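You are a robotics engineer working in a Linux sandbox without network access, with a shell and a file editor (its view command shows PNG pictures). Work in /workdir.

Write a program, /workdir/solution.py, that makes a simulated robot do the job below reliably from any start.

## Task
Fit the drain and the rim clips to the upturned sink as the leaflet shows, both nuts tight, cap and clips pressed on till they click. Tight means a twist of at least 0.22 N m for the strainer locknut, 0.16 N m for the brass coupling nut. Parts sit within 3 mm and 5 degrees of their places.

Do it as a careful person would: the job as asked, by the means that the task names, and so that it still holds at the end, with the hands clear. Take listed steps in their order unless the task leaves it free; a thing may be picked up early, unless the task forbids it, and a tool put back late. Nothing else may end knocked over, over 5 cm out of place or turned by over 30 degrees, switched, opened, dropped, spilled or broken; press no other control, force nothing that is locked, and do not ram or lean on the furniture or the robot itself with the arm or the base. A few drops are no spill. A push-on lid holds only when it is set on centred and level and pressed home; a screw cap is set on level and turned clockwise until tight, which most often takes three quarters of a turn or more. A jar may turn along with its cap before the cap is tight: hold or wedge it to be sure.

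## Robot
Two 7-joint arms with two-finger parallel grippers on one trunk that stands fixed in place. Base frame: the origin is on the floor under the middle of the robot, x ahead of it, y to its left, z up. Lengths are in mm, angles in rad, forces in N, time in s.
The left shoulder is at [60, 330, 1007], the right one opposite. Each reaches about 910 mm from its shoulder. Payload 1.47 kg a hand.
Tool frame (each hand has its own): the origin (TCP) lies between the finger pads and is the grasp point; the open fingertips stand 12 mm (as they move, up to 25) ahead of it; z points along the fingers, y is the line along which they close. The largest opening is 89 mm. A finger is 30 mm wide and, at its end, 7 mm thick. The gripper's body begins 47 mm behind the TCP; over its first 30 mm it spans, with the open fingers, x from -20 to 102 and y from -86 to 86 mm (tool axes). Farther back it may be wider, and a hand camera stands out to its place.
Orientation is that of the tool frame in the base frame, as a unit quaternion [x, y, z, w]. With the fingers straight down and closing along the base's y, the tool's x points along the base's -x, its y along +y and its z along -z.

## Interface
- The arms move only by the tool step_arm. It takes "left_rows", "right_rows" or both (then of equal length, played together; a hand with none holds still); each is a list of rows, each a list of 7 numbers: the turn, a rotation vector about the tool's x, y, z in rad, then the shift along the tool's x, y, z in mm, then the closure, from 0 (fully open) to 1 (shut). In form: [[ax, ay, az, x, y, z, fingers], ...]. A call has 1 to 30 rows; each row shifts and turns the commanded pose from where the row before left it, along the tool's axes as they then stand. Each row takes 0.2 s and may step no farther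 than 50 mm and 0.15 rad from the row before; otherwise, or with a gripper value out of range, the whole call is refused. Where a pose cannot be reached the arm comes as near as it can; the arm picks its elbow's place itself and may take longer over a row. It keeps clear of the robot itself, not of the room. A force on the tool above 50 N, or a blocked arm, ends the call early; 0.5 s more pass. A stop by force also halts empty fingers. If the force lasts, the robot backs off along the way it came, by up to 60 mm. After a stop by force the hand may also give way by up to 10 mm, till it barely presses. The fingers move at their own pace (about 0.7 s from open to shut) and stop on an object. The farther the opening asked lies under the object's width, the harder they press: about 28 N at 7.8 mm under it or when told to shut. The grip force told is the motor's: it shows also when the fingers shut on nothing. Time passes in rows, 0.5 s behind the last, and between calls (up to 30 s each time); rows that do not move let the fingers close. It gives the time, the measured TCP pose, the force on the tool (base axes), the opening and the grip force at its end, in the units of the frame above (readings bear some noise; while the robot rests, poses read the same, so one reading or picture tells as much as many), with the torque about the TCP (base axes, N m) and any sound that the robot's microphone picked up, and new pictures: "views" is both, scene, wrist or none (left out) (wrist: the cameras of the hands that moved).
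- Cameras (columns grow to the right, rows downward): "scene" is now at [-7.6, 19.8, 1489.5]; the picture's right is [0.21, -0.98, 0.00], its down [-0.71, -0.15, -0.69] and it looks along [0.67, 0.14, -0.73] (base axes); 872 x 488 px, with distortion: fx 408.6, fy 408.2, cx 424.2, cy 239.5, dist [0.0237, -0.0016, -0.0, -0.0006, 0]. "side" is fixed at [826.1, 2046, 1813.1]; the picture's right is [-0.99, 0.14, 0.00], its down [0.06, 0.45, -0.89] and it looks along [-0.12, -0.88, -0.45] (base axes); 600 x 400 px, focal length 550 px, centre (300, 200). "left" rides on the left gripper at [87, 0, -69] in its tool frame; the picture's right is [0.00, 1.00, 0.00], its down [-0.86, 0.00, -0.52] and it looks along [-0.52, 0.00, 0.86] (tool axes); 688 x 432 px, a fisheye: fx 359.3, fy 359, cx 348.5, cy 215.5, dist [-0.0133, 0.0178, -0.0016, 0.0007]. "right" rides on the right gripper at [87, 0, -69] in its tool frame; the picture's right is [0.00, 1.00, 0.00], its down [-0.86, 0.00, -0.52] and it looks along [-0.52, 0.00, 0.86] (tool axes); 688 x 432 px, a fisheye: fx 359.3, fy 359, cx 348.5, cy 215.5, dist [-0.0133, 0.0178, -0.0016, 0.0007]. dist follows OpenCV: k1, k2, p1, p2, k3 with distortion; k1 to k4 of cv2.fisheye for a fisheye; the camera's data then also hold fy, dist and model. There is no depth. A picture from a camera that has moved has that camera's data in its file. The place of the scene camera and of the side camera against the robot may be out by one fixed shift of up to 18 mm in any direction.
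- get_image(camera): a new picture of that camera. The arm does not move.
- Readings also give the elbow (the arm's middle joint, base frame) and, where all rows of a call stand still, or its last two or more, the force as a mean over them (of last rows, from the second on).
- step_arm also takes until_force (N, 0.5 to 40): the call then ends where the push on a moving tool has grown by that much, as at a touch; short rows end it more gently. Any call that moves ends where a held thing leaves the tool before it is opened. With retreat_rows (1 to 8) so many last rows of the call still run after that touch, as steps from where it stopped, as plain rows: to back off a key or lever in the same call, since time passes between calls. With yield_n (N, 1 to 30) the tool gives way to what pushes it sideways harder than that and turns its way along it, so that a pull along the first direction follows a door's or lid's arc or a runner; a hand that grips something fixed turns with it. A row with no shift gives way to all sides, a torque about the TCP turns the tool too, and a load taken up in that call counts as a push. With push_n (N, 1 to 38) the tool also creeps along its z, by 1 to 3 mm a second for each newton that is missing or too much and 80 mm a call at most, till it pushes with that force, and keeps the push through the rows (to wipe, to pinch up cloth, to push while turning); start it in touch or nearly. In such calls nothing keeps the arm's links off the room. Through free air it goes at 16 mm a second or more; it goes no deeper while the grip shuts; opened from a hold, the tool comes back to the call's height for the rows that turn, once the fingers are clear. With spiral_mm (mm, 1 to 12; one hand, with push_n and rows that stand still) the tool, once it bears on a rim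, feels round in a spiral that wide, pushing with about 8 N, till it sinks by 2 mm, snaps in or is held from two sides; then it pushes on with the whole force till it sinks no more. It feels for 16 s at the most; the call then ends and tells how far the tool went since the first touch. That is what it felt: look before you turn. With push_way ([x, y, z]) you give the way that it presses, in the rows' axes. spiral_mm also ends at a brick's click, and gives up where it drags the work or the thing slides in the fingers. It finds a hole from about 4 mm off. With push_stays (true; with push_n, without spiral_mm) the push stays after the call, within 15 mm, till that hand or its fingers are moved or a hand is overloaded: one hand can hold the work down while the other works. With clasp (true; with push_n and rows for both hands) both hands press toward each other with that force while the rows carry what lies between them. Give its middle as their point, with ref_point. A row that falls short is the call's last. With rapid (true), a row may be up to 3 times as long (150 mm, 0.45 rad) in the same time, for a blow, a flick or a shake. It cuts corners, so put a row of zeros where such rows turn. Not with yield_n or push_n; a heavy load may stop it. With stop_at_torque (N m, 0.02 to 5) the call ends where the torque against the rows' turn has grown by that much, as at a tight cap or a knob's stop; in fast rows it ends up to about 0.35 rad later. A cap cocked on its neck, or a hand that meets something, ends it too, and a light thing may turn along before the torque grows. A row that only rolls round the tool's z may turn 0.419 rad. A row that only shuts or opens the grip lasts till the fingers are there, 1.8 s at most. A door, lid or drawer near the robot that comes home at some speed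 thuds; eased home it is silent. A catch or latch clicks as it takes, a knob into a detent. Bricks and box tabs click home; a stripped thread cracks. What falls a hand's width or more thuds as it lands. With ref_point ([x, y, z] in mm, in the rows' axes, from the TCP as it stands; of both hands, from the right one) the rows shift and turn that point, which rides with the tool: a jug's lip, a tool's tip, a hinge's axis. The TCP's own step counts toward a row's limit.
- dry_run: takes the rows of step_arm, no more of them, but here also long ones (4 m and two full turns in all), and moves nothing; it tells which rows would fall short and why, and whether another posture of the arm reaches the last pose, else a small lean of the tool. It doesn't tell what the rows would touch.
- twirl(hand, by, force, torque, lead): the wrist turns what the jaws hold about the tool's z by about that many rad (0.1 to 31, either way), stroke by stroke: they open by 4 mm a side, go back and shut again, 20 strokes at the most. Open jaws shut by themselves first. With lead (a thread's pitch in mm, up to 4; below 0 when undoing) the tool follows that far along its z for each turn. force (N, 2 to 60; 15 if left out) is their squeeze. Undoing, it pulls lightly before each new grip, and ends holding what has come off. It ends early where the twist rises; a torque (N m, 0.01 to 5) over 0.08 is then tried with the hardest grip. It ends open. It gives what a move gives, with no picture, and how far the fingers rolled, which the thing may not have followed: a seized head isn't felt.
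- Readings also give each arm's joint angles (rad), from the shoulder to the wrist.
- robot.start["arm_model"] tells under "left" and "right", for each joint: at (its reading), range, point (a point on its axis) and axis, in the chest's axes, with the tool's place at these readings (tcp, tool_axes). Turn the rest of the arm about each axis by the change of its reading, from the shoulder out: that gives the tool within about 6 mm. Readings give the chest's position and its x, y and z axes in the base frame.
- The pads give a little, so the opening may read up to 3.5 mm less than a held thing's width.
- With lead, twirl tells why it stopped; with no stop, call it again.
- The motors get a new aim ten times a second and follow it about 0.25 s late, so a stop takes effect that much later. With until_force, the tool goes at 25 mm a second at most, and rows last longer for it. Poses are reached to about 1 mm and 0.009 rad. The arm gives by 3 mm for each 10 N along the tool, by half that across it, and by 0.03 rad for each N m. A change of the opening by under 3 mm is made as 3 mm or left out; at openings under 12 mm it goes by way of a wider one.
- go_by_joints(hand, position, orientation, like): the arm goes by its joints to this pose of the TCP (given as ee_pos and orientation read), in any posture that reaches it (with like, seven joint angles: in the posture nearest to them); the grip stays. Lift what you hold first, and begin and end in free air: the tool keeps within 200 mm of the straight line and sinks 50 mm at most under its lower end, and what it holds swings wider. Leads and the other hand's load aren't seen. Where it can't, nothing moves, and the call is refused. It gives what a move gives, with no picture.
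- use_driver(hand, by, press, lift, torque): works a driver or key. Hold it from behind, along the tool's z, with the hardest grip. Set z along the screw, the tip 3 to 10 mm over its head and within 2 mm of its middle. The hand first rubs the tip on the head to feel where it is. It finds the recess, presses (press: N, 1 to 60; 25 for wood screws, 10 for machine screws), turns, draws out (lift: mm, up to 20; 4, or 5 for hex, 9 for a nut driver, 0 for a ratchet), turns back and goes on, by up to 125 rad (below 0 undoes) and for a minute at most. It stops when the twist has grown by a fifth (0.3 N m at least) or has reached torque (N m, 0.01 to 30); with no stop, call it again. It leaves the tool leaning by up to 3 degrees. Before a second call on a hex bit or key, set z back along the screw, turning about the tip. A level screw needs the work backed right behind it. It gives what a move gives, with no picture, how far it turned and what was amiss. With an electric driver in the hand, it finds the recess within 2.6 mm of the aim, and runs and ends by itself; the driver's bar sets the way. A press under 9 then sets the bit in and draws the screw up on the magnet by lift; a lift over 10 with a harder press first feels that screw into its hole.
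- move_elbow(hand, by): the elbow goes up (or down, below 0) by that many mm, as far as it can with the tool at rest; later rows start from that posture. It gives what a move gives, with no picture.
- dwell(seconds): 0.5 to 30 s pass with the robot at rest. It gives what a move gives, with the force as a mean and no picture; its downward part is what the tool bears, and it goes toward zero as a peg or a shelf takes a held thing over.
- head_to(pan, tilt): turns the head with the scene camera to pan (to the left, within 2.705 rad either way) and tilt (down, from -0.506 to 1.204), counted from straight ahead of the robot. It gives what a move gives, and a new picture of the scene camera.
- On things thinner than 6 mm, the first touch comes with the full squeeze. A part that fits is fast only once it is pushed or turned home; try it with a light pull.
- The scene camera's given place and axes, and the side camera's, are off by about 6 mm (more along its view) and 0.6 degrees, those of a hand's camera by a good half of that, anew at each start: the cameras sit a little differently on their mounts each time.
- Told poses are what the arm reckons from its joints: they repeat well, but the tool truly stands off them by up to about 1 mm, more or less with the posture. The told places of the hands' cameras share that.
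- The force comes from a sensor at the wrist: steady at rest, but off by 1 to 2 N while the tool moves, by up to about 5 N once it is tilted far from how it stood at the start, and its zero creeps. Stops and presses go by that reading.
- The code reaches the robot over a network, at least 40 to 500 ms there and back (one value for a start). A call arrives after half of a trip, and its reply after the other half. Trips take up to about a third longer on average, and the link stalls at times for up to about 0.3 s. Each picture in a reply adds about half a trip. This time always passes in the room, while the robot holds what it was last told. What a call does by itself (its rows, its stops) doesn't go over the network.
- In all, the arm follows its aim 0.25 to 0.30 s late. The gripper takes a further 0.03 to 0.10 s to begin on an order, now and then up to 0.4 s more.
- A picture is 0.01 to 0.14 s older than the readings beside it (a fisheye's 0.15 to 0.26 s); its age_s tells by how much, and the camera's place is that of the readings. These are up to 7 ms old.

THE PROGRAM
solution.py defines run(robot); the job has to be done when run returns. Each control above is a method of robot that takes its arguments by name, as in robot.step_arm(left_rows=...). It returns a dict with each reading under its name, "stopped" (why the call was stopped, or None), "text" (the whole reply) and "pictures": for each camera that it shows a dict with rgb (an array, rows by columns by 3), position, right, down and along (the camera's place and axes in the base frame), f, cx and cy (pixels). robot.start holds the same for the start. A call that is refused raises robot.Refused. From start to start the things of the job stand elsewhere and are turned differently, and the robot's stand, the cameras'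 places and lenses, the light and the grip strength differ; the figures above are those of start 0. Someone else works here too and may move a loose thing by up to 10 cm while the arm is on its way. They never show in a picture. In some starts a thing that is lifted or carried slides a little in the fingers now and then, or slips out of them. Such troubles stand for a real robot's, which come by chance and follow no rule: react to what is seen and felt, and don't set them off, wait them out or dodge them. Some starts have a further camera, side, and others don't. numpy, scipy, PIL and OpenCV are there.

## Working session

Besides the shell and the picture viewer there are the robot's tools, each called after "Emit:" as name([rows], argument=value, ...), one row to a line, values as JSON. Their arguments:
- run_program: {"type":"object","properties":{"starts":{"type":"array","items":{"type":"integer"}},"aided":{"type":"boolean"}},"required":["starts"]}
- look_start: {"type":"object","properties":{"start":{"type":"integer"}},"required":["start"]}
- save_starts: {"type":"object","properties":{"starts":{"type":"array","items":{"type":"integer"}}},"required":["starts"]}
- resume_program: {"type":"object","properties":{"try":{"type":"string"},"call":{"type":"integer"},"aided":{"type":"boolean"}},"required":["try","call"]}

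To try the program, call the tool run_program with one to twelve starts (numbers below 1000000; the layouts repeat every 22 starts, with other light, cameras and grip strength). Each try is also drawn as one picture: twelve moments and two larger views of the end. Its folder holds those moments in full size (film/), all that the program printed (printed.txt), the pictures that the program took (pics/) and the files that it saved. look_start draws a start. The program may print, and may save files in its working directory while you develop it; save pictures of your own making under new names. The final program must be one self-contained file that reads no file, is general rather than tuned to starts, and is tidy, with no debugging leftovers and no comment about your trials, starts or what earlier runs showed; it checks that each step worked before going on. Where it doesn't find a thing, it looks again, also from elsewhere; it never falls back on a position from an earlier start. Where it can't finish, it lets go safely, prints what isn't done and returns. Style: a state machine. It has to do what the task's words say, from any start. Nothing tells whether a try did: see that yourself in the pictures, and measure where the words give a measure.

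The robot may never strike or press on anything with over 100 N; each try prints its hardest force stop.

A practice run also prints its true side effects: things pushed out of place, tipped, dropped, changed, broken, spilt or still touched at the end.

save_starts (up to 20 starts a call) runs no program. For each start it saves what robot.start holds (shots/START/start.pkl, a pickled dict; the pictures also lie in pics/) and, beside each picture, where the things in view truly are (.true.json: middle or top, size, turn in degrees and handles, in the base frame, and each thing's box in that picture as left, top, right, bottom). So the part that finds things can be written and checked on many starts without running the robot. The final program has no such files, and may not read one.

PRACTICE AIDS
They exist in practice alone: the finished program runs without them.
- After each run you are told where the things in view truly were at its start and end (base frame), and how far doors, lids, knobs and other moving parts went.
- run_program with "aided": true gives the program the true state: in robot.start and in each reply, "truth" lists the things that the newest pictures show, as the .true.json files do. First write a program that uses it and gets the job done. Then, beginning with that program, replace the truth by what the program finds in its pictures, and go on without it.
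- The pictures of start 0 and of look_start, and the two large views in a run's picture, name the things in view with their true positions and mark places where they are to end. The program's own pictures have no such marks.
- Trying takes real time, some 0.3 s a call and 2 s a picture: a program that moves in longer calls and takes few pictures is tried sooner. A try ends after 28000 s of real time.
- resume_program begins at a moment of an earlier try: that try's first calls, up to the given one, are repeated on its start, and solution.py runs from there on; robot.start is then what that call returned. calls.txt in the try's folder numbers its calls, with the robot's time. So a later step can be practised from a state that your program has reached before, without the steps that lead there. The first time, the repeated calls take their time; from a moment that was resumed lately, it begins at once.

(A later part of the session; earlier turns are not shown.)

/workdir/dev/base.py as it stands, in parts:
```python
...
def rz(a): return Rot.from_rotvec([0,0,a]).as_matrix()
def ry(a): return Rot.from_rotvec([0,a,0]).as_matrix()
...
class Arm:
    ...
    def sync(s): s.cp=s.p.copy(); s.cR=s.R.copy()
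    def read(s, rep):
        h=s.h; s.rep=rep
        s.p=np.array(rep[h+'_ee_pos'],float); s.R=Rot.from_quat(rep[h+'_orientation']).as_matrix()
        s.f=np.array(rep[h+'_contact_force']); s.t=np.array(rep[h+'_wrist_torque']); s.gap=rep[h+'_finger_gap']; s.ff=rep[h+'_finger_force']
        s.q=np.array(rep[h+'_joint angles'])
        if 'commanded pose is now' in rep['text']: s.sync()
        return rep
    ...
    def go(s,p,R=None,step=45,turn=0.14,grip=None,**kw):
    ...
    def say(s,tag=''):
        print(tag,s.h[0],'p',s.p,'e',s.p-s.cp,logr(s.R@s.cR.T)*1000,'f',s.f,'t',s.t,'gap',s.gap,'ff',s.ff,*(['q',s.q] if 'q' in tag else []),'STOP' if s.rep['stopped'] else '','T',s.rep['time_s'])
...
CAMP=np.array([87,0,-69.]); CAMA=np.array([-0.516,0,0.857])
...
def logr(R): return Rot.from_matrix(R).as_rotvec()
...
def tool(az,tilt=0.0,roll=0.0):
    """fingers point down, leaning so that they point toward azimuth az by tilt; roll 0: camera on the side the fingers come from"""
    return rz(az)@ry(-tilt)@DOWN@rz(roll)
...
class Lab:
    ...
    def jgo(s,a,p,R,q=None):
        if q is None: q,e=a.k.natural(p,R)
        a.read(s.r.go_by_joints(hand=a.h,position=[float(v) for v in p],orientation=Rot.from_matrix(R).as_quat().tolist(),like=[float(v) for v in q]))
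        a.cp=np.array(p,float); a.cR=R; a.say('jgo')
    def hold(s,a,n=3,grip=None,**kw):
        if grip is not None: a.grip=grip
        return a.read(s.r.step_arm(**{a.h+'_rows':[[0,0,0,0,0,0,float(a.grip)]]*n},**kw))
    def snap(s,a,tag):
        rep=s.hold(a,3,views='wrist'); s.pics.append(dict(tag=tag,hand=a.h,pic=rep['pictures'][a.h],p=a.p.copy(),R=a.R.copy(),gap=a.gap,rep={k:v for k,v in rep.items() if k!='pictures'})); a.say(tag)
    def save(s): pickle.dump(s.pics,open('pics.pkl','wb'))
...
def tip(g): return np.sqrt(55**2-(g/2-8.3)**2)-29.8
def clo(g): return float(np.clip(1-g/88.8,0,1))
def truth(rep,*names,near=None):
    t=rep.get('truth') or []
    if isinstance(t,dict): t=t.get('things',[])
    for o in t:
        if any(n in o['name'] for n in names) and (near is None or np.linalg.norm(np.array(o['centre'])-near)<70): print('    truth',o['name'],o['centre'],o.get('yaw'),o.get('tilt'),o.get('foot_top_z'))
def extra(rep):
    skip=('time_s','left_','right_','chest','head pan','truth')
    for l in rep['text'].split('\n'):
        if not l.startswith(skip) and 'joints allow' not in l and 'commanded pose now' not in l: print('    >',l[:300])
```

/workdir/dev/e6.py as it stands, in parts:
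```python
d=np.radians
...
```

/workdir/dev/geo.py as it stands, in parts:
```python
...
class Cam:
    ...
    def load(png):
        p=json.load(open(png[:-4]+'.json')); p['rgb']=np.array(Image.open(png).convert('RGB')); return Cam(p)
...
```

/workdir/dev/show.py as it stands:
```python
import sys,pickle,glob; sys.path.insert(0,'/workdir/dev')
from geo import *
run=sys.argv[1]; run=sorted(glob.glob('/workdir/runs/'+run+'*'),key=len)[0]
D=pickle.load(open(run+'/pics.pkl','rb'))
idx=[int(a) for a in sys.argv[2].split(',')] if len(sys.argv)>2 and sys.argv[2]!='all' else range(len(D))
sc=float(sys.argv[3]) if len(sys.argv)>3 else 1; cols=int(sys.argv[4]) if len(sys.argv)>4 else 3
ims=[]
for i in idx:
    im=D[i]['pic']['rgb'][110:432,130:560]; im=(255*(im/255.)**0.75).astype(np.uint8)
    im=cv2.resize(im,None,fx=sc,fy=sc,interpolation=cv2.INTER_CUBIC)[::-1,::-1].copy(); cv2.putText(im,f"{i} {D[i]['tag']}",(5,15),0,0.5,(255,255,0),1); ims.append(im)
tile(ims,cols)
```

View /tmp/a.png

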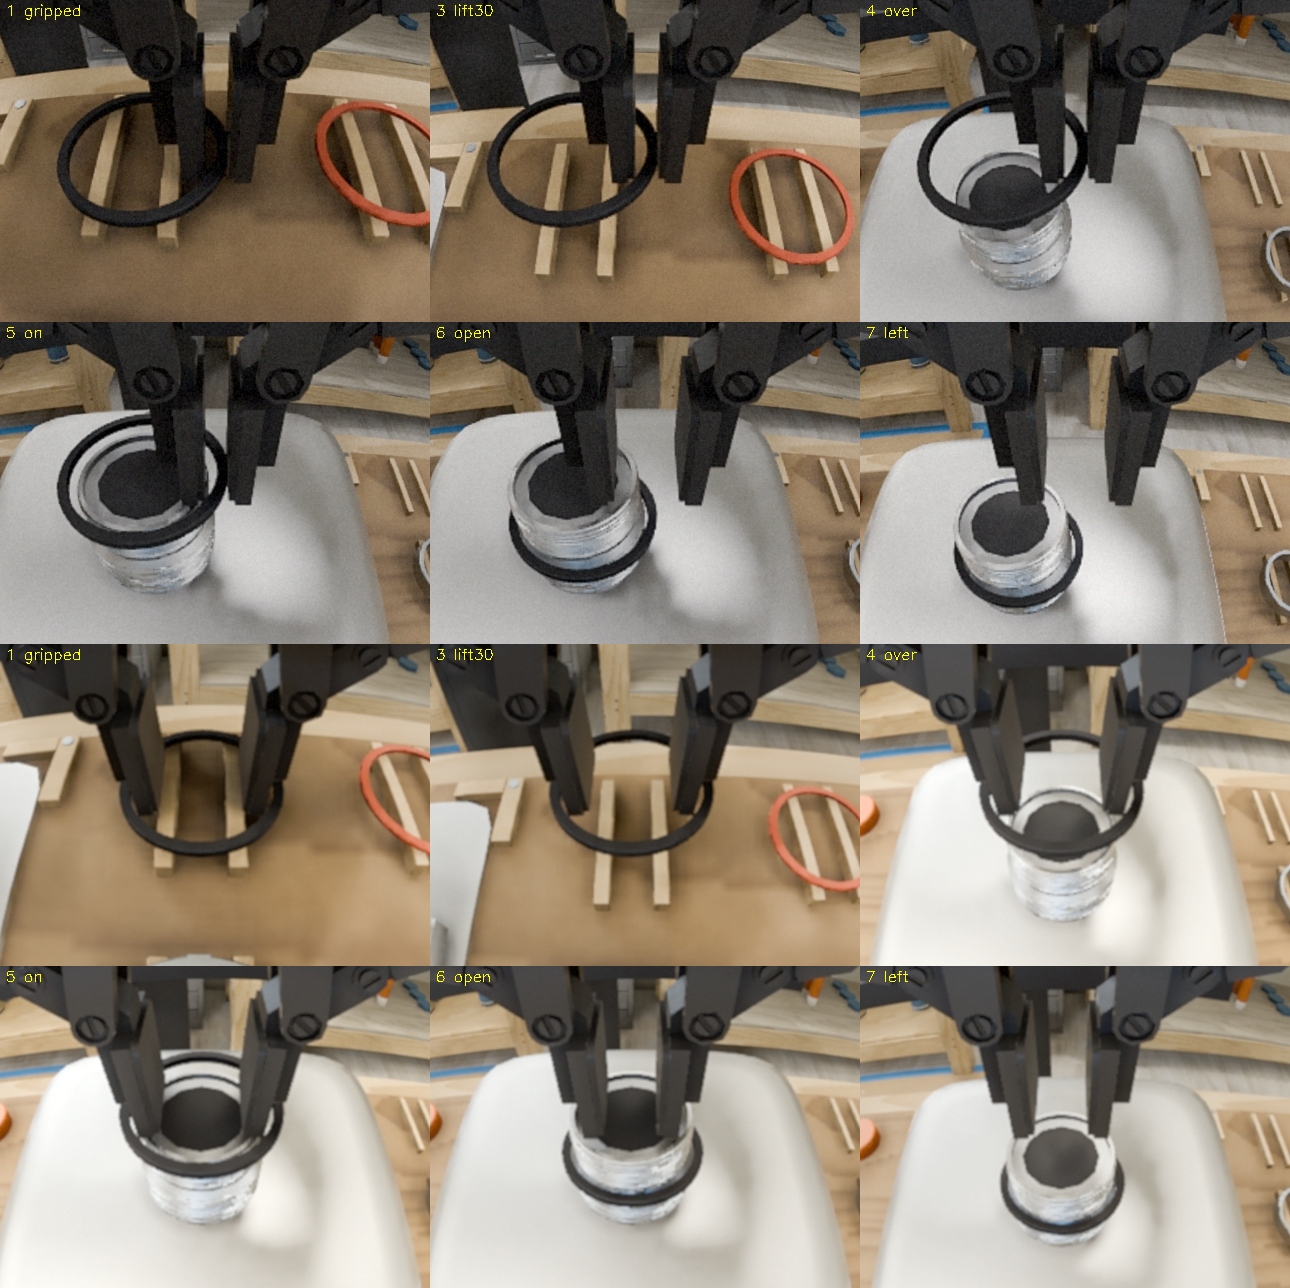

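```bash
cd /workdir; grep -v "rim clip\|board\|leaflet\|bar sink" runs/009_start1/printed.txt | sed 's/\[ */[/g; s/  */ /g' | awk 'NR>=42 && NR<=92' | grep -v "^back" | sed -E 's/\] \[[^]]*\] f/] f/' | cut -c1-150; python3 - <<'E'
import pickle
D=pickle.load(open('/workdir/runs/009_start1/pics.pkl','rb')); print([d['tag'] for d in D])
E
python3 dev/show.py 009_start1 0,1,2,3,4,5,7,9,11 1 3
```

```text
grip l p [703.9 120.6 913.1] e [0.36 -0.18 2.2 ] f [1.9 0. 0. ] t [-0.06 -0.03 -0.01] gap 54.7 ff 27.0 T 186.9
stroke l p [708.9 141.1 911.1] e [-1.1 -0.16 1. ] f [-2. 3.2 -1. ] t [-0.37 -0.19 -0.11] gap 54.7 ff 27.0 T 191.7
stroke l p [709.8 141.2 912.3] e [-0.2 -0.06 2.2 ] f [0.9 2. -1. ] t [-0.28 0.07 -0.09] gap 68.4 ff 0.1 T 194.6
 truth flanged tailpiece washer [709.0, 132.0, 900.0] -162.0 0 [894.0, 906.0]
 truth chrome tailpiece [709.0, 131.0, 942.0] -178.0 0 [905.0, 980.0]
 truth brass coupling nut [709.0, 131.0, 901.0] -157.0 0 [893.0, 910.0]
grip l p [703.5 121.6 913.3] e [-0.04 0.82 3.2 ] f [-0.7 2.6 0. ] t [0.04 0.04 0.07] gap 54.0 ff 23.7 T 202.2
stroke l p [710.3 140.3 912. ] e [0.3 -0.96 2.7 ] f [3.4 -0.9 -1.1] t [-0.28 0.11 -0.03] gap 54.0 ff 23.2 T 207.9
grip l p [703.6 120.7 912.7] e [0.06 -0.08 3.4 ] f [1.8 -0.3 0. ] t [-0.03 -0.02 0. ] gap 54.7 ff 27.1 T 215.9
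stroke l p [709.1 141. 909.4] e [-0.9 -0.26 0.9 ] f [0. 2.4 -2.4] t [-0.27 0.1 -0.04] gap 54.7 ff 26.7 T 220.8
grip l p [703.2 121.1 912.8] e [-0.34 0.32 4.3 ] f [-0.3 1.9 -0.1] t [0.02 0.01 0.07] gap 54.7 ff 25.7 T 229.4
stroke l p [710. 141. 911.8] e [0. -0.26 4.1 ] f [2.4 2.5 -0.9] t [-0.27 0.07 -0.1 ] gap 54.7 ff 25.4 T 234.3
stroke l p [710.1 141.3 912.2] e [0.1 0.04 4.5 ] f [1.1 2.1 -1.1] t [-0.3 0.09 -0.1 ] gap 68.4 ff 0.0 T 237.2
 truth flanged tailpiece washer [711.0, 128.0, 900.0] 103.0 0 [894.0, 906.0]
 truth chrome tailpiece [711.0, 128.0, 940.0] 84.0 0 [902.0, 977.0]
 truth brass coupling nut [710.0, 128.0, 899.0] 176.0 0 [890.0, 907.0]
grip l p [703.6 120. 912.7] e [0.06 -0.78 5. ] f [1.5 0.5 -0.1] t [-0.06 0. -0.01] gap 54.3 ff 23.4 T 243.3
stroke l p [710.1 140.6 906.7] e [0.1 -0.66 -0.2 ] f [1. 1.9 -6.8] t [-0.14 0.07 -0.07] gap 54.0 ff 22.8 T 248.3
grip l p [703.7 121.2 912.5] e [0.16 0.42 5.6 ] f [-0.6 2. -0.1] t [0.01 0.01 0.03] gap 54.7 ff 27.6 T 256.0
stroke l p [710. 141.3 911.4] e [0. 0.04 5.3 ] f [1.2 3.2 -3.3] t [-0.28 0.02 -0.11] gap 54.7 ff 27.1 T 261.8
grip l p [703.5 120.4 911.9] e [-0.04 -0.38 5.8 ] f [2. 0.1 -0.2] t [-0.05 0. 0. ] gap 54.3 ff 24.0 T 269.8
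stroke l p [709.5 141.4 907.2] e [-0.5 0.14 1.9 ] f [0.3 2.2 -5.3] t [-0.27 -0.04 -0.1 ] gap 54.0 ff 22.9 T 274.8
stroke l p [710.4 140.5 908.1] e [0.4 -0.76 2.8 ] f [1.3 2. -1. ] t [-0.29 0.1 -0.12] gap 68.4 ff 0.1 T 278.1
 truth flanged tailpiece washer [710.0, 130.0, 900.0] -32.0 0 [894.0, 906.0]
 truth chrome tailpiece [710.0, 130.0, 937.0] -53.0 0 [900.0, 975.0]
 truth brass coupling nut [710.0, 130.0, 896.0] 123.0 0 [888.0, 905.0]
grip l p [703.6 121.1 912.4] e [0.06 0.32 7.1 ] f [1.1 0.9 0. ] t [0.01 0.07 0.09] gap 54.7 ff 27.1 T 283.9
stroke l p [710.2 141.8 911.4] e [0.2 0.54 6.9 ] f [4.1 2.5 -1.2] t [-0.27 0.08 0.03] gap 54.7 ff 27.1 T 288.9
grip l p [703.5 120.6 912. ] e [-0.04 -0.18 7.5 ] f [1.9 0. -0.3] t [-0.03 -0.03 -0.02] gap 54.3 ff 24.4 T 295.8
stroke l p [703. 140.5 911.1] e [0. 0. 0.] f [2.9 2.3 -1.3] t [-0.48 0.25 -0.37] gap 54.3 ff 24.7 STOP T 299.8
 > stopped in row 16 (left hand): the torque grew by the amount asked; the commanded pose is now the measured one
rest l p [703. 140.5 911.1] e [0. 0. 0.] f [2.1 3.2 -1.1] t [-0.43 0.12 -0.29] gap 54.3 ff 24.6 T 301.3
stroke l p [703. 140.4 911.2] e [0. -0.1 0.1] f [0.9 2.3 -1. ] t [-0.28 0. -0.21] gap 68.0 ff 0.0 T 304.3
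 truth flanged tailpiece washer [710.0, 130.0, 900.0] -138.0 0 [894.0, 906.0]
 truth chrome tailpiece [710.0, 130.0, 936.0] -160.0 0 [898.0, 973.0]
 truth brass coupling nut [710.0, 130.0, 895.0] -108.0 0 [886.0, 903.0]
 fine 2 [-1.13 -0.55 -2.7 ]
grip r p [584.3 -95. 777.2] e [2.42 -0.6 46.5 ] f [-2.9 -3.7 18.6] t [0.15 0.32 0.19] gap 44.5 ff 28.0 T 327.8
 fine 2 [0.04 0.04 0. ]
over cap r p [702.1 121.9 996.5] e [0.84 0.94 35.3 ] f [-2. 0.5 0.2] t [0.03 0.13 0.11] gap 44.5 ff 27.6 T 344.8
 truth flanged tailpiece washer [710.0, 130.0, 900.0] -138.0 0 [894.0, 906.0]
 truth chrome tailpiece [710.0, 130.0, 936.0] -160.0 0 [898.0, 973.0]
['washer left', 'over tail', 'tail on', 'over nut', 'nut on', 'stroke', 'stroke', 'stroke', 'stroke', 'over cap', 'cap on']Traceback (most recent call last):
  File "/workdir/dev/show.py", line 9, in <module>
    im=D[i]['pic']['rgb'][110:432,130:560]; im=(255*(im/255.)**0.75).astype(np.uint8)
       ~^^^
IndexError: list index out of range
```

View /tmp/a.png

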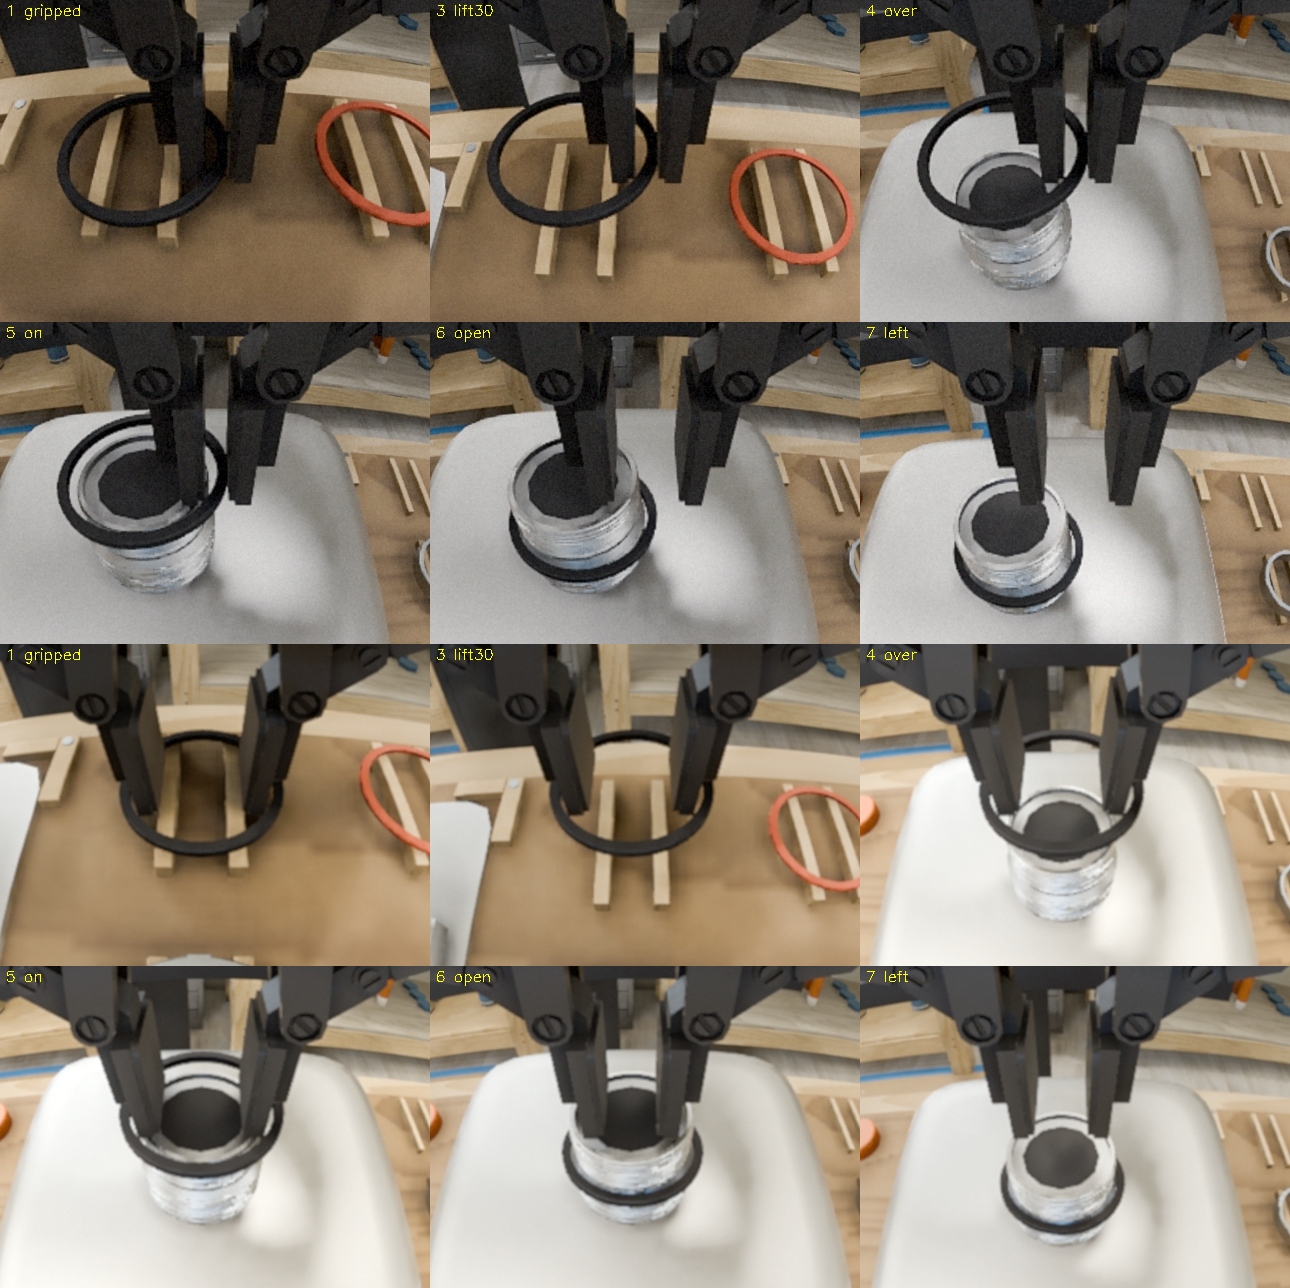

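```bash
cd /workdir; python3 - <<'E'
s=open('dev/base.py').read()
s=s.replace("if 'commanded pose is now' in rep['text']: s.sync()","if rep['stopped'] or 'commanded pose is now' in rep['text']: s.sync()")
s=s.replace("and 'commanded pose now' not in l","")
open('dev/base.py','w').write(s)
E
cat > dev/e7.py <<'E'
d=np.radians; Z=np.array([0,0,1.])
def fine(B,a,p,T):
    p=np.array(p,float); a.go(p,T); B.hold(a,1); e=p-a.p
    if np.abs(e).max()>0.5: a.go(a.cp+e,T)
def find(rep,name):
    t=[o for o in rep.get('truth',[]) if name in o['name']]
    return t[0] if t else None
def aim(target,az,tilt,dist,up=7):
    R=tool(d(az),d(tilt),np.pi); a=d(31.06-up); v=R@[-np.sin(a),0,np.cos(a)]
    return np.asarray(target,float)-v*dist-R@CAMP,R
def survey(B):
    seen={}
    for a,y in((B.L,400),(B.R,-140)):
        B.jgo(a,*aim([700,y,752],0,31,380))
    for a in(B.L,B.R): B.snap(a,'survey')
    for a,y in((B.L,480),(B.R,-220)):
        a.go(*aim([660,y,752],0,15,340)); B.snap(a,'survey')
    for p in B.pics:
        for o in p['rep']['truth']: seen[o['name'],tuple(o['centre'])]=o
    return list(seen.values())
def clips(B,things):
    for o in things:
        if 'clip' not in o['name']: continue
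        c=np.array(o['centre']); a=B.L if c[1]>130 else B.R; v=c-a.k.sh; az=np.degrees(np.arctan2(v[1],v[0]))
        for tilt,dist in((25,190),(55,200)):
            p,T=aim(c,az,tilt,dist); tl=[t for t in things if 'chrome' in t['name']]
            if tl and np.linalg.norm((tl[0]['centre']-p)[:2])<130: p,T=aim(c,az,tilt,dist+50)
            if np.abs(p[1]-130)<260: p,T=aim(c,az,tilt,dist+50)
            a.go(p,T); B.snap(a,'clip'); B.pics[-1]['thing']=o
        a.go(a.cp*[1,1,0]+Z*960)
def press(B,a,fmax,depth=99,step=3):
    p0,R0,f0=a.p.copy(),a.R.copy(),a.f.copy()
    for i in range(20):
        f=a.f-f0; c=a.cp+np.r_[(p0-a.p)[:2]*0.8+0.3*f[:2],-step]
        a.go(c,Rot.from_rotvec(0.7*logr(R0@a.R.T)).as_matrix()@a.cR); f=a.f-f0
        print('   press',a.p-p0,f,a.cp-p0,logr(a.R@R0.T)*1000,'snap' if 'snap' in a.rep['text'] else '')
        if 'heard' in a.rep['text'] or f[2]>fmax or p0[2]-a.p[2]>depth or a.rep['stopped']: break
    ok='snap' in a.rep['text']; a.go(a.p.copy(),R0); return ok
def wind(B,a,c,n,da):
    B.hold(a,2); t0,f0,R0=a.t.copy(),a.f.copy(),a.R.copy()
    for i in range(n):
        Q=rz(-da); a.go(c+Q@(a.cp-c),Q@a.cR); t=(a.t-t0+np.cross(a.p-c,a.f-f0)/1000)[2]
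        print('   wind %.3f torque %.2f'%(logr(a.R@R0.T)[2],t),a.f-f0,a.gap,a.ff,'HEARD '+a.rep['text'].split('heard')[1][:20] if 'heard' in a.rep['text'] else '')
def rings(B,cy):
    L=B.L; T=tool(d(180)); c=np.array([590,cy+215,0]); dr=np.array([710,cy,0]); off=np.array([0,26,760.7+25.2])
    L.go(c+Z*900,T); B.snap(L,'pre gasket'); L.go(c+off+Z*45,T,grip=clo(20)); B.snap(L,'pre gasket'); fine(B,L,c+off,T); B.hold(L,1,1.)
    L.go(c+off+Z*160,T,step=25); L.go(dr+off+Z*160,T,step=30); L.go(dr+off+Z*148); B.snap(L,'over gasket')
    L.go(dr+off+Z*138.5,T,step=3); B.hold(L,1,clo(20)); L.go(dr+Z*940,grip=clo(53.5)); B.snap(L,'gasket dropped'); truth(L.rep,'gasket')
    for az in(180,90):
        L.go(dr+Z*(885+tip(53.5)),tool(d(az))); L.go(dr+Z*(853+tip(53.5)),step=5,until_force=5); print('tips',L.p[2]-tip(53.5)); extra(L.rep)
        L.go(dr+Z*930,grip=clo(53.5)); B.snap(L,'gasket pushed'); truth(L.rep,'gasket')
    for name,xy,zt,z0,dia in(('fiber',(590,cy+307),757.5,760,60),('locknut',(685,cy+215),762,760,59)):
        c=np.array([*xy,0]); z=zt+tip(dia)
        L.go(L.cp*[1,1,0]+Z*945); L.go(c+Z*945,T,grip=clo(78)); L.go(c+Z*(z+50)); B.snap(L,'pre '+name); fine(B,L,c+Z*z,T); B.hold(L,1,clo(dia-10)); L.say('grip')
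        L.go(c+Z*945); L.go(dr+Z*945); fine(B,L,dr+[0.7,0.7,z-z0+906],T); B.snap(L,'over '+name)
        L.go(L.cp-Z*55,step=5,until_force=4); print('bottom',L.p[2]-z+z0)
        if name=='locknut':
            for k in range(5):
                L.read(B.r.twirl(hand='left',by=12,force=20,torque=0.3,lead=2)); L.sync(); L.say('twirl'); extra(L.rep)
                if 'rose' in L.rep['text']: break
            B.snap(L,'twirled'); truth(L.rep,'locknut','gasket','fiber'); B.hold(L,1,clo(45)); wind(B,L,L.p.copy(),22,0.03); L.go(L.p.copy(),L.R.copy())
        B.hold(L,1,clo(75)); L.go(dr+Z*935,T); B.snap(L,name+' on'); truth(L.rep,name,'gasket')
def tube(B,cy,ew,et,mode,nut):
    L,R=B.L,B.R; T=tool(d(180)); dr=np.array([710,cy,0.]); c=np.array([685,cy+307,0]); z=764.5+tip(33)
    L.go(dr+Z*945,T); B.snap(L,'drain'); L.go(c+Z*945); L.go(c+Z*(z+45),T,grip=clo(52)); B.snap(L,'pre washer'); fine(B,L,c+Z*z,T); B.hold(L,1,clo(20))
    L.go(c+Z*945); L.go(dr+Z*945); fine(B,L,dr+[*ew,z+143],T); B.snap(L,'over washer')
    L.go(L.cp-Z*13,step=2,until_force=3); print('washer bottom',L.p[2]-z+760,L.p-dr); extra(L.rep)
    if L.p[2]-z+760>896:
        if mode=='spiral': B.hold(L,3,push_n=8,spiral_mm=3); extra(L.rep); L.say('spiral')
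        else:
            for k in range(5):
                B.hold(L,2); t0,f0=L.t.copy(),L.f.copy(); p0=L.p.copy(); L.go(L.cp-Z*4); B.hold(L,2); t,f=L.t-t0,L.f-f0; arm=np.array([-t[1],t[0]])/f[2]*1000
                print('  feel',f,t,'arm',arm,L.p[2]-z+760)
                if L.p[2]-z+760<896: break
                L.go(p0+Z*1.5); L.go(L.cp-np.r_[arm/np.linalg.norm(arm)*0.8,0]); L.go(L.cp-Z*7,step=2,until_force=3); print('washer bottom',L.p[2]-z+760,L.p-dr)
                if L.p[2]-z+760<896: break
    print('washer bottom',L.p[2]-z+760)
    B.hold(L,1,clo(50)); L.go(dr+Z*945); B.snap(L,'washer on'); truth(L.rep,'washer'); L.go([560,cy+250,1000],T,grip=0)
    Tp=tool(d(60),d(60),np.pi); Td=tool(d(45),d(60),np.pi)
    R.go(dr+Z*970-13*Td[:,2],Td); B.snap(R,'washer'); dr=np.array([*find(R.rep,'washer')['centre'][:2],0]); R.go([560,cy-330,1000],Tp)
    def fetch(name,zg,dia):
        G=np.array([*[o for o in B.things if name in o['name']][0]['centre'][:2],zg])-13*Tp[:,2]
        R.go(G-Tp[:,2]*45+[0,0,90],Tp,grip=clo(dia+24)); R.go(G-Tp[:,2]*45,Tp); B.snap(R,'pre '+name); R.go(G,Tp,step=15); B.hold(R,1,clo(dia-12)); R.say('grip')
        R.go(G*[1,1,0]+[0,0,1020],Tp)
        return lambda zb: dr+Z*(zb+zg-752)-13*Td[:,2]
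    at=fetch('chrome',805,38); R.go(at(935),Td); fine(B,R,at(911)+[*et,0],Td); B.snap(R,'over tail'); truth(R.rep,'tail','washer')
    R.go(R.cp-Z*15,step=2,until_force=3); print('tail bottom',R.p-at(0)); press(B,R,38,9.5); print('tail bottom',R.p-at(0))
    B.hold(R,1,clo(62)); B.snap(R,'tail on'); truth(R.rep,'tail','washer'); R.go(R.p-Td[:,2]*60,Td); R.go([560,cy-280,1000],Tp)
    if not nut: return
    dr=np.array([*find(B.pics[-1]['rep'],'chrome')['centre'][:2],0])
    at=fetch('brass',771,55); R.go(at(1000),Td); fine(B,R,at(980),Td); B.snap(R,'over brass'); truth(R.rep,'tail','brass')
    R.go(R.cp-Z*95,Td,step=5,until_force=4); print('nut bottom',R.p-at(0))
    if (R.p-at(0))[2]>905: B.hold(R,3,push_n=6,spiral_mm=3,push_way=(R.R.T@-Z).tolist()); extra(R.rep); R.sync(); R.go(R.cp*[1,1,0]+Z*at(890),step=5,until_force=4); print('nut bottom',R.p-at(0))
    B.hold(R,1,clo(75)); B.snap(R,'brass on'); truth(R.rep,'brass'); R.go(R.p-Td[:,2]*60,Td); R.go([520,-280,1000],Tp)
    S=lambda az: tool(d(az),d(60),np.pi); c=dr+Z*906
    B.jgo(L,c-S(-20)[:,2]*110,S(-20)); B.snap(L,'pre stroke'); L.go(c-S(-20)[:,2]*13,S(-20),step=20,grip=clo(70))
    def arc(a0,a1,n,dz,g,**kw):
        up=S(0).T@Z; rows=[[*map(float,up*d(a1-a0)/n),*map(float,up*dz/n),g]]*n
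        L.grip=g; L.cR=S(a1); L.cp=c+[0,0,dz]-L.cR[:,2]*13
        L.read(B.r.step_arm(left_rows=rows,ref_point=[0,0,13.],**kw))
    az=-20
    for k in range(16):
        arc(az,55,int(np.ceil((55-az)/24)),0,clo(68),rapid=True); B.hold(L,1,clo(45))
        arc(55,-90,18,0,clo(45),stop_at_torque=0.3); L.say('stroke'); st=L.rep['stopped']; az=-90
        B.hold(L,1,clo(68)); c[2]-=0.8
        if st: break
        L.go(L.cp-Z*0.8)
    B.snap(L,'stroked'); truth(L.rep,'brass'); L.go(c-S(-20)[:,2]*13,S(-20),turn=0.1); B.hold(L,1,clo(45)); wind(B,L,c,22,0.03); L.go(L.p.copy(),L.R.copy()); B.hold(L,1,clo(68))
    L.go(L.p-L.R[:,2]*70); B.snap(L,'brass done'); truth(L.rep,'brass'); L.go([480,380,1000],S(-20))
    at=fetch('cap',771,45); R.go(at(990),Td); fine(B,R,at(980),Td); B.snap(R,'over cap'); truth(R.rep,'tail','cap')
    R.go(R.cp-Z*25,step=2,until_force=3); print('cap bottom',R.p-at(0)); press(B,R,42); print('cap bottom',R.p-at(0))
    B.hold(R,1,clo(65)); B.snap(R,'cap on'); truth(R.rep,'tail','cap'); R.go(R.p-Td[:,2]*60,Td)
def clip(B,cy,dx,lean,inhand):
    R=B.R; T=tool(d(90),d(60),np.pi); c=np.array([685,cy-307,752.]); Q=ry(-d(lean))
    B.jgo(R,[600,cy-390,950],tool(d(-180)))
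    off=np.array([0,-23.1,29])
    R.go(c+off-T[:,2]*30+[0,0,60],T,grip=clo(50)); R.go(c+off-T[:,2]*30,T,step=20); fine(B,R,c+off,T); B.hold(R,1,1.0); B.snap(R,'held')
    R.go(c+off+[0,0,110],T,step=20); off=Q@off; T=Q@T; tab=np.array([710+dx,cy-134,0.])
    R.go(tab+off+Z*865,T); R.go(tab+off+[0,-20,800],T); B.snap(R,'near tab'); fine(B,R,tab+off+Z*772,T); B.snap(R,'over tab'); base=R.cp.copy()
    for o in(0,.8,-.8,1.6,-1.6):
        R.go(base+[0,o,0]); R.go(base+[0,o,-20],step=2,until_force=4); print('   bottom',R.p-off)
        if (R.p-off)[2]<760: break
    ok=inhand and press(B,R,42)
    B.hold(R,1,clo(45)); R.go(R.p+Z*50,T,step=20); B.snap(R,'left'); truth(R.rep,'clip',near=R.p-Z*50)
    if not ok:
        T=tool(d(40),d(40),np.pi); off=-T[:,2]*25+T[:,0]*14.8
        R.go(tab+off+Z*840,T,grip=1.); fine(B,R,tab+off+Z*803,T); B.snap(R,'tips'); R.go(R.cp-Z*12,step=2,until_force=3); print('top',R.p-off); press(B,R,42)
    R.go(R.p+Z*45,T); B.hold(R,1,0); B.snap(R,'end'); truth(R.rep,'clip',near=R.p-Z*50); truth(R.rep,'bar sink')
def shape(B):
    L,R=B.L,B.R; B.jgo(R,[520,0,1000],tool(0.,0.,np.pi))
    for az,g in((0,0),(0,clo(45)),(90,clo(45)),(90,0)):
        R.go([520,0,1000],tool(d(az),0.,np.pi),grip=g)
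        if az==0 and g==0: B.jgo(L,*aim([530,0,1070],-90,90+24,260))
        B.snap(L,'shape')
def run(robot):
    B=Lab(robot); k=tuple(round(v) for v in robot.start['left_ee_pos'][:2])
    try:
        B.things=survey(B)
        job={(367,375):lambda:rings(B,130),(385,257):lambda:rings(B,80),(379,378):lambda:tube(B,130,(1.2,0.8),(0,0),'spiral',True),(347,306):lambda:tube(B,130,(-1.0,1.0),(1.0,0.7),'feel',False),
          (419,491):lambda:tube(B,180,(0,-1.5),(-0.7,1.5),'spiral',False) if 0 else shape(B),(479,416):lambda:clip(B,130,60,5,True),(332,323):lambda:clip(B,130,60,5,False),(379,264):lambda:tube(B,80,(0,-1.5),(-0.7,1.5),'spiral',False)}.get(k)
        if k not in((379,378),(367,375)): clips(B,B.things)
        if job: B.L.go([560,400,1000]); B.R.go([560,-200,1000]); print('=====JOB'); job()
    finally:
        B.save(); print('\n'*3+'.'*1500)
E
cat dev/base.py dev/e7.py > solution.py; python3 -c "import solution"
```

```text
(no output)
```

Emit:
run_program(starts=[0,1,2,3,4,5,7,8,13,15,18,21], aided=true)

```text
start 0: the program ran to its end; ended at 346 s after 95 calls; force stops 0; side effects: none; picture: runs/010_start0/film.png
truly, at the start (base frame, mm): rubber drain gasket middle [590.0, 345.0, 762.0], turned -90.0 degrees; fiber friction ring middle [590.0, 437.0, 761.0], turned -90.0 degrees; flanged tailpiece washer middle [685.0, 437.0, 766.0], turned -90.0 degrees; chrome tailpiece middle [764.0, -78.0, 789.0], turned -62.0 degrees; strainer locknut middle [685.0, 345.0, 766.0], turned -90.0 degrees; brass coupling nut middle [590.0, -177.0, 760.0], turned -90.0 degrees; pipe dust cap middle [590.0, -85.0, 760.0], turned -90.0 degrees; sink rim clip middle [779.0, 425.0, 759.0], turned -31.0 degrees; sink rim clip middle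 [570.0, 562.0, 759.0], turned 90.0 degrees; sink rim clip middle [705.0, -292.0, 759.0], turned -113.0 degrees; sink rim clip middle [765.0, -134.0, 759.0], turned 110.0 degrees; upturned bar sink middle [710.0, 130.0, 824.0], turned -90.0 degrees; sink kit board middle [710.0, 130.0, 750.0], turned -90.0 degrees
truly, at the end (base frame, mm): rubber drain gasket middle [710.0, 130.0, 872.0], turned -101.0 degrees; fiber friction ring middle [709.0, 131.0, 875.0], turned 86.0 degrees; flanged tailpiece washer middle [685.0, 437.0, 766.0], turned -90.0 degrees; chrome tailpiece middle [764.0, -78.0, 789.0], turned -62.0 degrees; strainer locknut middle [709.0, 132.0, 883.0], turned 64.0 degrees; brass coupling nut middle [590.0, -177.0, 760.0], turned -90.0 degrees; pipe dust cap middle [590.0, -85.0, 760.0], turned -90.0 degrees; sink rim clip middle [779.0, 425.0, 759.0], turned -31.0 degrees; sink rim clip middle [567.0, 574.0, 753.0], turned 97.0 degrees; sink rim clip middle [705.0, -292.0, 759.0], turned -113.0 degrees; sink rim clip middle [765.0, -135.0, 759.0], turned 110.0 degrees; upturned bar sink middle [710.0, 130.0, 824.0], turned -91.0 degrees; sink kit board middle [710.0, 130.0, 750.0], turned -90.0 degrees; sink leaflet middle [1008.0, 103.0, 873.0], turned -92.0 degrees
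   wind -0.301 torque 0.15 [ 1.1  2.4 -0.2] 45.5 15.1 
   wind -0.318 torque 0.42 [ 0.4  2.9 -0.2] 45.5 15.3 
   wind -0.355 torque 0.44 [-0.3  3.1  0.3] 45.9 16.0 
   wind -0.381 torque 0.47 [ 0.9  2.4 -0.4] 45.9 17.1 
   wind -0.407 torque 0.47 [ 0.3  1.4 -0.5] 46.5 17.0 
   wind -0.445 torque 0.41 [ 0.3  1.1 -0.6] 46.5 17.2 
   wind -0.475 torque 0.35 [-0.4  2.7 -0.3] 46.5 17.6 
   wind -0.503 torque 0.34 [ 2.1  1.7 -0.4] 46.5 17.4 
   wind -0.538 torque 0.30 [ 3.3  1.6 -0.7] 46.5 18.3 
   wind -0.568 torque 0.32 [ 2.2  2.4 -0.5] 46.5 17.1 
   wind -0.599 torque 0.27 [ 1.9  3.6 -0.6] 46.5 17.5 
   wind -0.630 torque 0.22 [ 2.2  3.8 -0.6] 46.5 16.9 
   wind -0.657 torque 0.21 [ 2.7  3.4 -0.4] 45.9 16.8 
locknut on l p [709.9 130.3 935.4] e [-0.1  0.3  0.4] [ 4. -6. -4.] f [-0.2 -0.6 -0.9] t [ 0.07 -0.03 -0.01] gap 74.9 ff 0.1  T 345.4
    truth rubber drain gasket [710.0, 130.0, 872.0] -101.0 4 [867.0, 876.0]
    truth strainer locknut [709.0, 132.0, 883.0] 64.0 4 [874.0, 892.0]



.........................................................................................................................................................................................................................................................................................................................................................................................................................................................................................................................................................................................................................................................................................................................................................................................................................................................................................................................................................................................................................................................................................................................................................................................................................................................................................................................................................................................................................................................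...................................................................................................

start 1: the program ran to its end; ended at 396 s after 205 calls; force stops 0; side effects: none; picture: runs/010_start1/film.png
truly, at the start (base frame, mm): rubber drain gasket middle [590.0, 345.0, 762.0], turned -90.0 degrees; fiber friction ring middle [590.0, 437.0, 761.0], turned -90.0 degrees; flanged tailpiece washer middle [685.0, 437.0, 766.0], turned -90.0 degrees; chrome tailpiece middle [685.0, -85.0, 789.0], turned -90.0 degrees; strainer locknut middle [685.0, 345.0, 766.0], turned -90.0 degrees; brass coupling nut middle [590.0, -177.0, 760.0], turned -90.0 degrees; pipe dust cap middle [590.0, -85.0, 760.0], turned -90.0 degrees; sink rim clip middle [686.0, 512.0, 759.0], turned 148.0 degrees; sink rim clip middle [669.0, 540.0, 759.0], turned -41.0 degrees; sink rim clip middle [763.0, -219.0, 759.0], turned -35.0 degrees; sink rim clip middle [762.0, -116.0, 759.0], turned -154.0 degrees
truly, at the end (base frame, mm): rubber drain gasket middle [591.0, 345.0, 762.0], turned -90.0 degrees; fiber friction ring middle [591.0, 437.0, 761.0], turned -90.0 degrees; flanged tailpiece washer middle [711.0, 131.0, 900.0], turned -88.0 degrees; chrome tailpiece middle [711.0, 131.0, 935.0], turned -104.0 degrees; strainer locknut middle [686.0, 345.0, 766.0], turned -90.0 degrees; brass coupling nut middle [711.0, 131.0, 895.0], turned -94.0 degrees; pipe dust cap middle [717.0, 132.0, 975.0], turned -101.0 degrees; sink rim clip middle [686.0, 512.0, 759.0], turned 147.0 degrees; sink rim clip middle [670.0, 540.0, 759.0], turned -40.0 degrees; sink rim clip middle [763.0, -219.0, 759.0], turned -34.0 degrees; sink rim clip middle [763.0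, -116.0, 759.0], turned -154.0 degrees; upturned bar sink middle [711.0, 131.0, 824.0], turned -90.0 degrees; sink kit board middle [711.0, 130.0, 750.0], turned -90.0 degrees; sink leaflet middle [1053.0, 249.0, 873.0], turned -87.0 degrees
 [-2.1  0.8 21.4] [  0.3   -4.14 -42.  ] [-1.47 -3.57  0.97] 
   press [ -0.5   1.  -24.3] [ 0.3  3.5 17.7] [ -0.25  -4.7  -45.  ] [-5.84  2.41 -0.13] 
   press [ -0.5   0.7 -27.8] [ 0.4  3.4 18.1] [  0.24  -4.45 -48.  ] [-3.69  4.37 -1.49] 
   press [  0.3   1.2 -28.2] [-2.4  1.4 19.6] [  0.76  -3.99 -51.  ] [-1.6  -0.67 -0.92] 
   press [  0.3   1.1 -28.6] [-0.2  2.4 22.3] [ -0.2   -4.53 -54.  ] [ 1.82 -8.91 -1.1 ] 
   press [  0.7   0.9 -28.8] [-0.9  2.2 24.7] [ -0.5   -4.69 -57.  ] [  2.08 -14.71   2.68] 
   press [  1.    0.9 -29. ] [ 0.1  1.7 26.9] [ -1.33  -4.75 -60.  ] [ 4.21 -4.97 -3.68] 
cap bottom [  1.46   0.66 944.4 ]
cap on r p [706.5 122.5 969.5] e [ 0.1 -0.3 -0.1] [ 3.16 -2.45 -3.97] f [ 0.5 -0.7  0.1] t [0.04 0.06 0.12] gap 65.2 ff 0.0  T 394.5
    truth flanged tailpiece washer [711.0, 131.0, 900.0] -88.0 0 [894.0, 906.0]
    truth chrome tailpiece [711.0, 131.0, 935.0] -104.0 0 [898.0, 973.0]
    truth pipe dust cap [717.0, 132.0, 975.0] -101.0 30 [953.0, 997.0]



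............................................................................................................................................................................................................................................................................................................................................................................................................................................................................................................................................................................................................................................................................................................................................................................................................................................................................................................................................................................................................................................................................................................................................................................................................................................................................................................................................................................................................................................................................................................................................................

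start 2: the program ran to its end; ended at 155 s after 87 calls; force stops 0; side effects: none; picture: runs/010_start2/film.png
truly, at the start (base frame, mm): rubber drain gasket middle [590.0, 345.0, 762.0], turned -90.0 degrees; fiber friction ring middle [590.0, 437.0, 761.0], turned -90.0 degrees; flanged tailpiece washer middle [685.0, 437.0, 766.0], turned -90.0 degrees; chrome tailpiece middle [770.0, -162.0, 789.0], turned -123.0 degrees; strainer locknut middle [685.0, 345.0, 766.0], turned -90.0 degrees; brass coupling nut middle [590.0, -177.0, 760.0], turned -90.0 degrees; pipe dust cap middle [590.0, -85.0, 760.0], turned -90.0 degrees; sink rim clip middle [762.0, 379.0, 759.0], turned 12.0 degrees; sink rim clip middle [750.0, 426.0, 759.0], turned -44.0 degrees; sink rim clip middle [677.0, -278.0, 759.0], turned -16.0 degrees; sink rim clip middle [703.0, -178.0, 759.0], turned 124.0 degrees; upturned bar sink middle [710.0, 130.0, 824.0], turned -90.0 degrees
truly, at the end (base frame, mm): rubber drain gasket middle [590.0, 345.0, 762.0], turned -90.0 degrees; fiber friction ring middle [590.0, 437.0, 761.0], turned -90.0 degrees; flanged tailpiece washer middle [709.0, 130.0, 900.0], turned -95.0 degrees; chrome tailpiece middle [713.0, 130.0, 943.0], turned -144.0 degrees; strainer locknut middle [685.0, 345.0, 766.0], turned -90.0 degrees; brass coupling nut middle [590.0, -177.0, 760.0], turned -90.0 degrees; pipe dust cap middle [590.0, -85.0, 760.0], turned -90.0 degrees; sink rim clip middle [762.0, 379.0, 759.0], turned 12.0 degrees; sink rim clip middle [750.0, 426.0, 759.0], turned -44.0 degrees; sink rim clip middle [677.0, -278.0, 759.0], turned -16.0 degrees; sink rim clip middle [703.0, -178.0, 759.0], turned 124.0 degrees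; upturned bar sink middle [710.0, 130.0, 824.0], turned -90.0 degrees; sink kit board middle [710.0, 130.0, 750.0], turned -90.0 degrees
.2] [-0.1  0.2 15.3] [ -1.13  -1.05 -18.  ] [ 2.63 -5.61 -4.62] 
   press [ 0.5  0.4 -0.4] [ 0.1 -0.2 17.6] [ -1.24  -1.23 -21.  ] [3.58 0.4  2.52] 
   press [ 0.2  0.3 -0.4] [ 0.5  0.6 20.1] [ -1.61  -1.61 -24.  ] [ 5.95 -5.32  2.02] 
   press [ 0.5  0.6 -0.7] [ 0.4  0.4 22.7] [ -1.62  -1.67 -27.  ] [ 8.47 -6.15 -1.56] 
   press [ 0.9  0.7 -1.8] [ 0.6  1.4 23.5] [ -1.9   -2.03 -30.  ] [ 6.75 -3.9  -4.36] 
   press [ 0.6  0.1 -6.4] [ 0.8  0.7 22.5] [ -2.44  -2.17 -33.  ] [3.58 0.4  2.52] 
   press [ 0.   0.1 -9.3] [ 0.3  0.  22.9] [ -2.68  -2.04 -36.  ] [ 4.24 -1.2   2.13] 
   press [  0.4   0.5 -12.9] [-0.7 -1.2 22.2] [ -2.59  -2.12 -39.  ] [-1.48 -3.57  0.95] 
tail bottom [  2.26   1.06 893.4 ]
tail on r p [703.9 123.3 952.4] e [ 0.   0.2 -0.2] [-2.37  5.72  0.5 ] f [-0.1  0.3  0.3] t [-0.09  0.01  0.01] gap 61.6 ff 0.0  T 150.9
    truth flanged tailpiece washer [709.0, 130.0, 900.0] -95.0 0 [894.0, 906.0]
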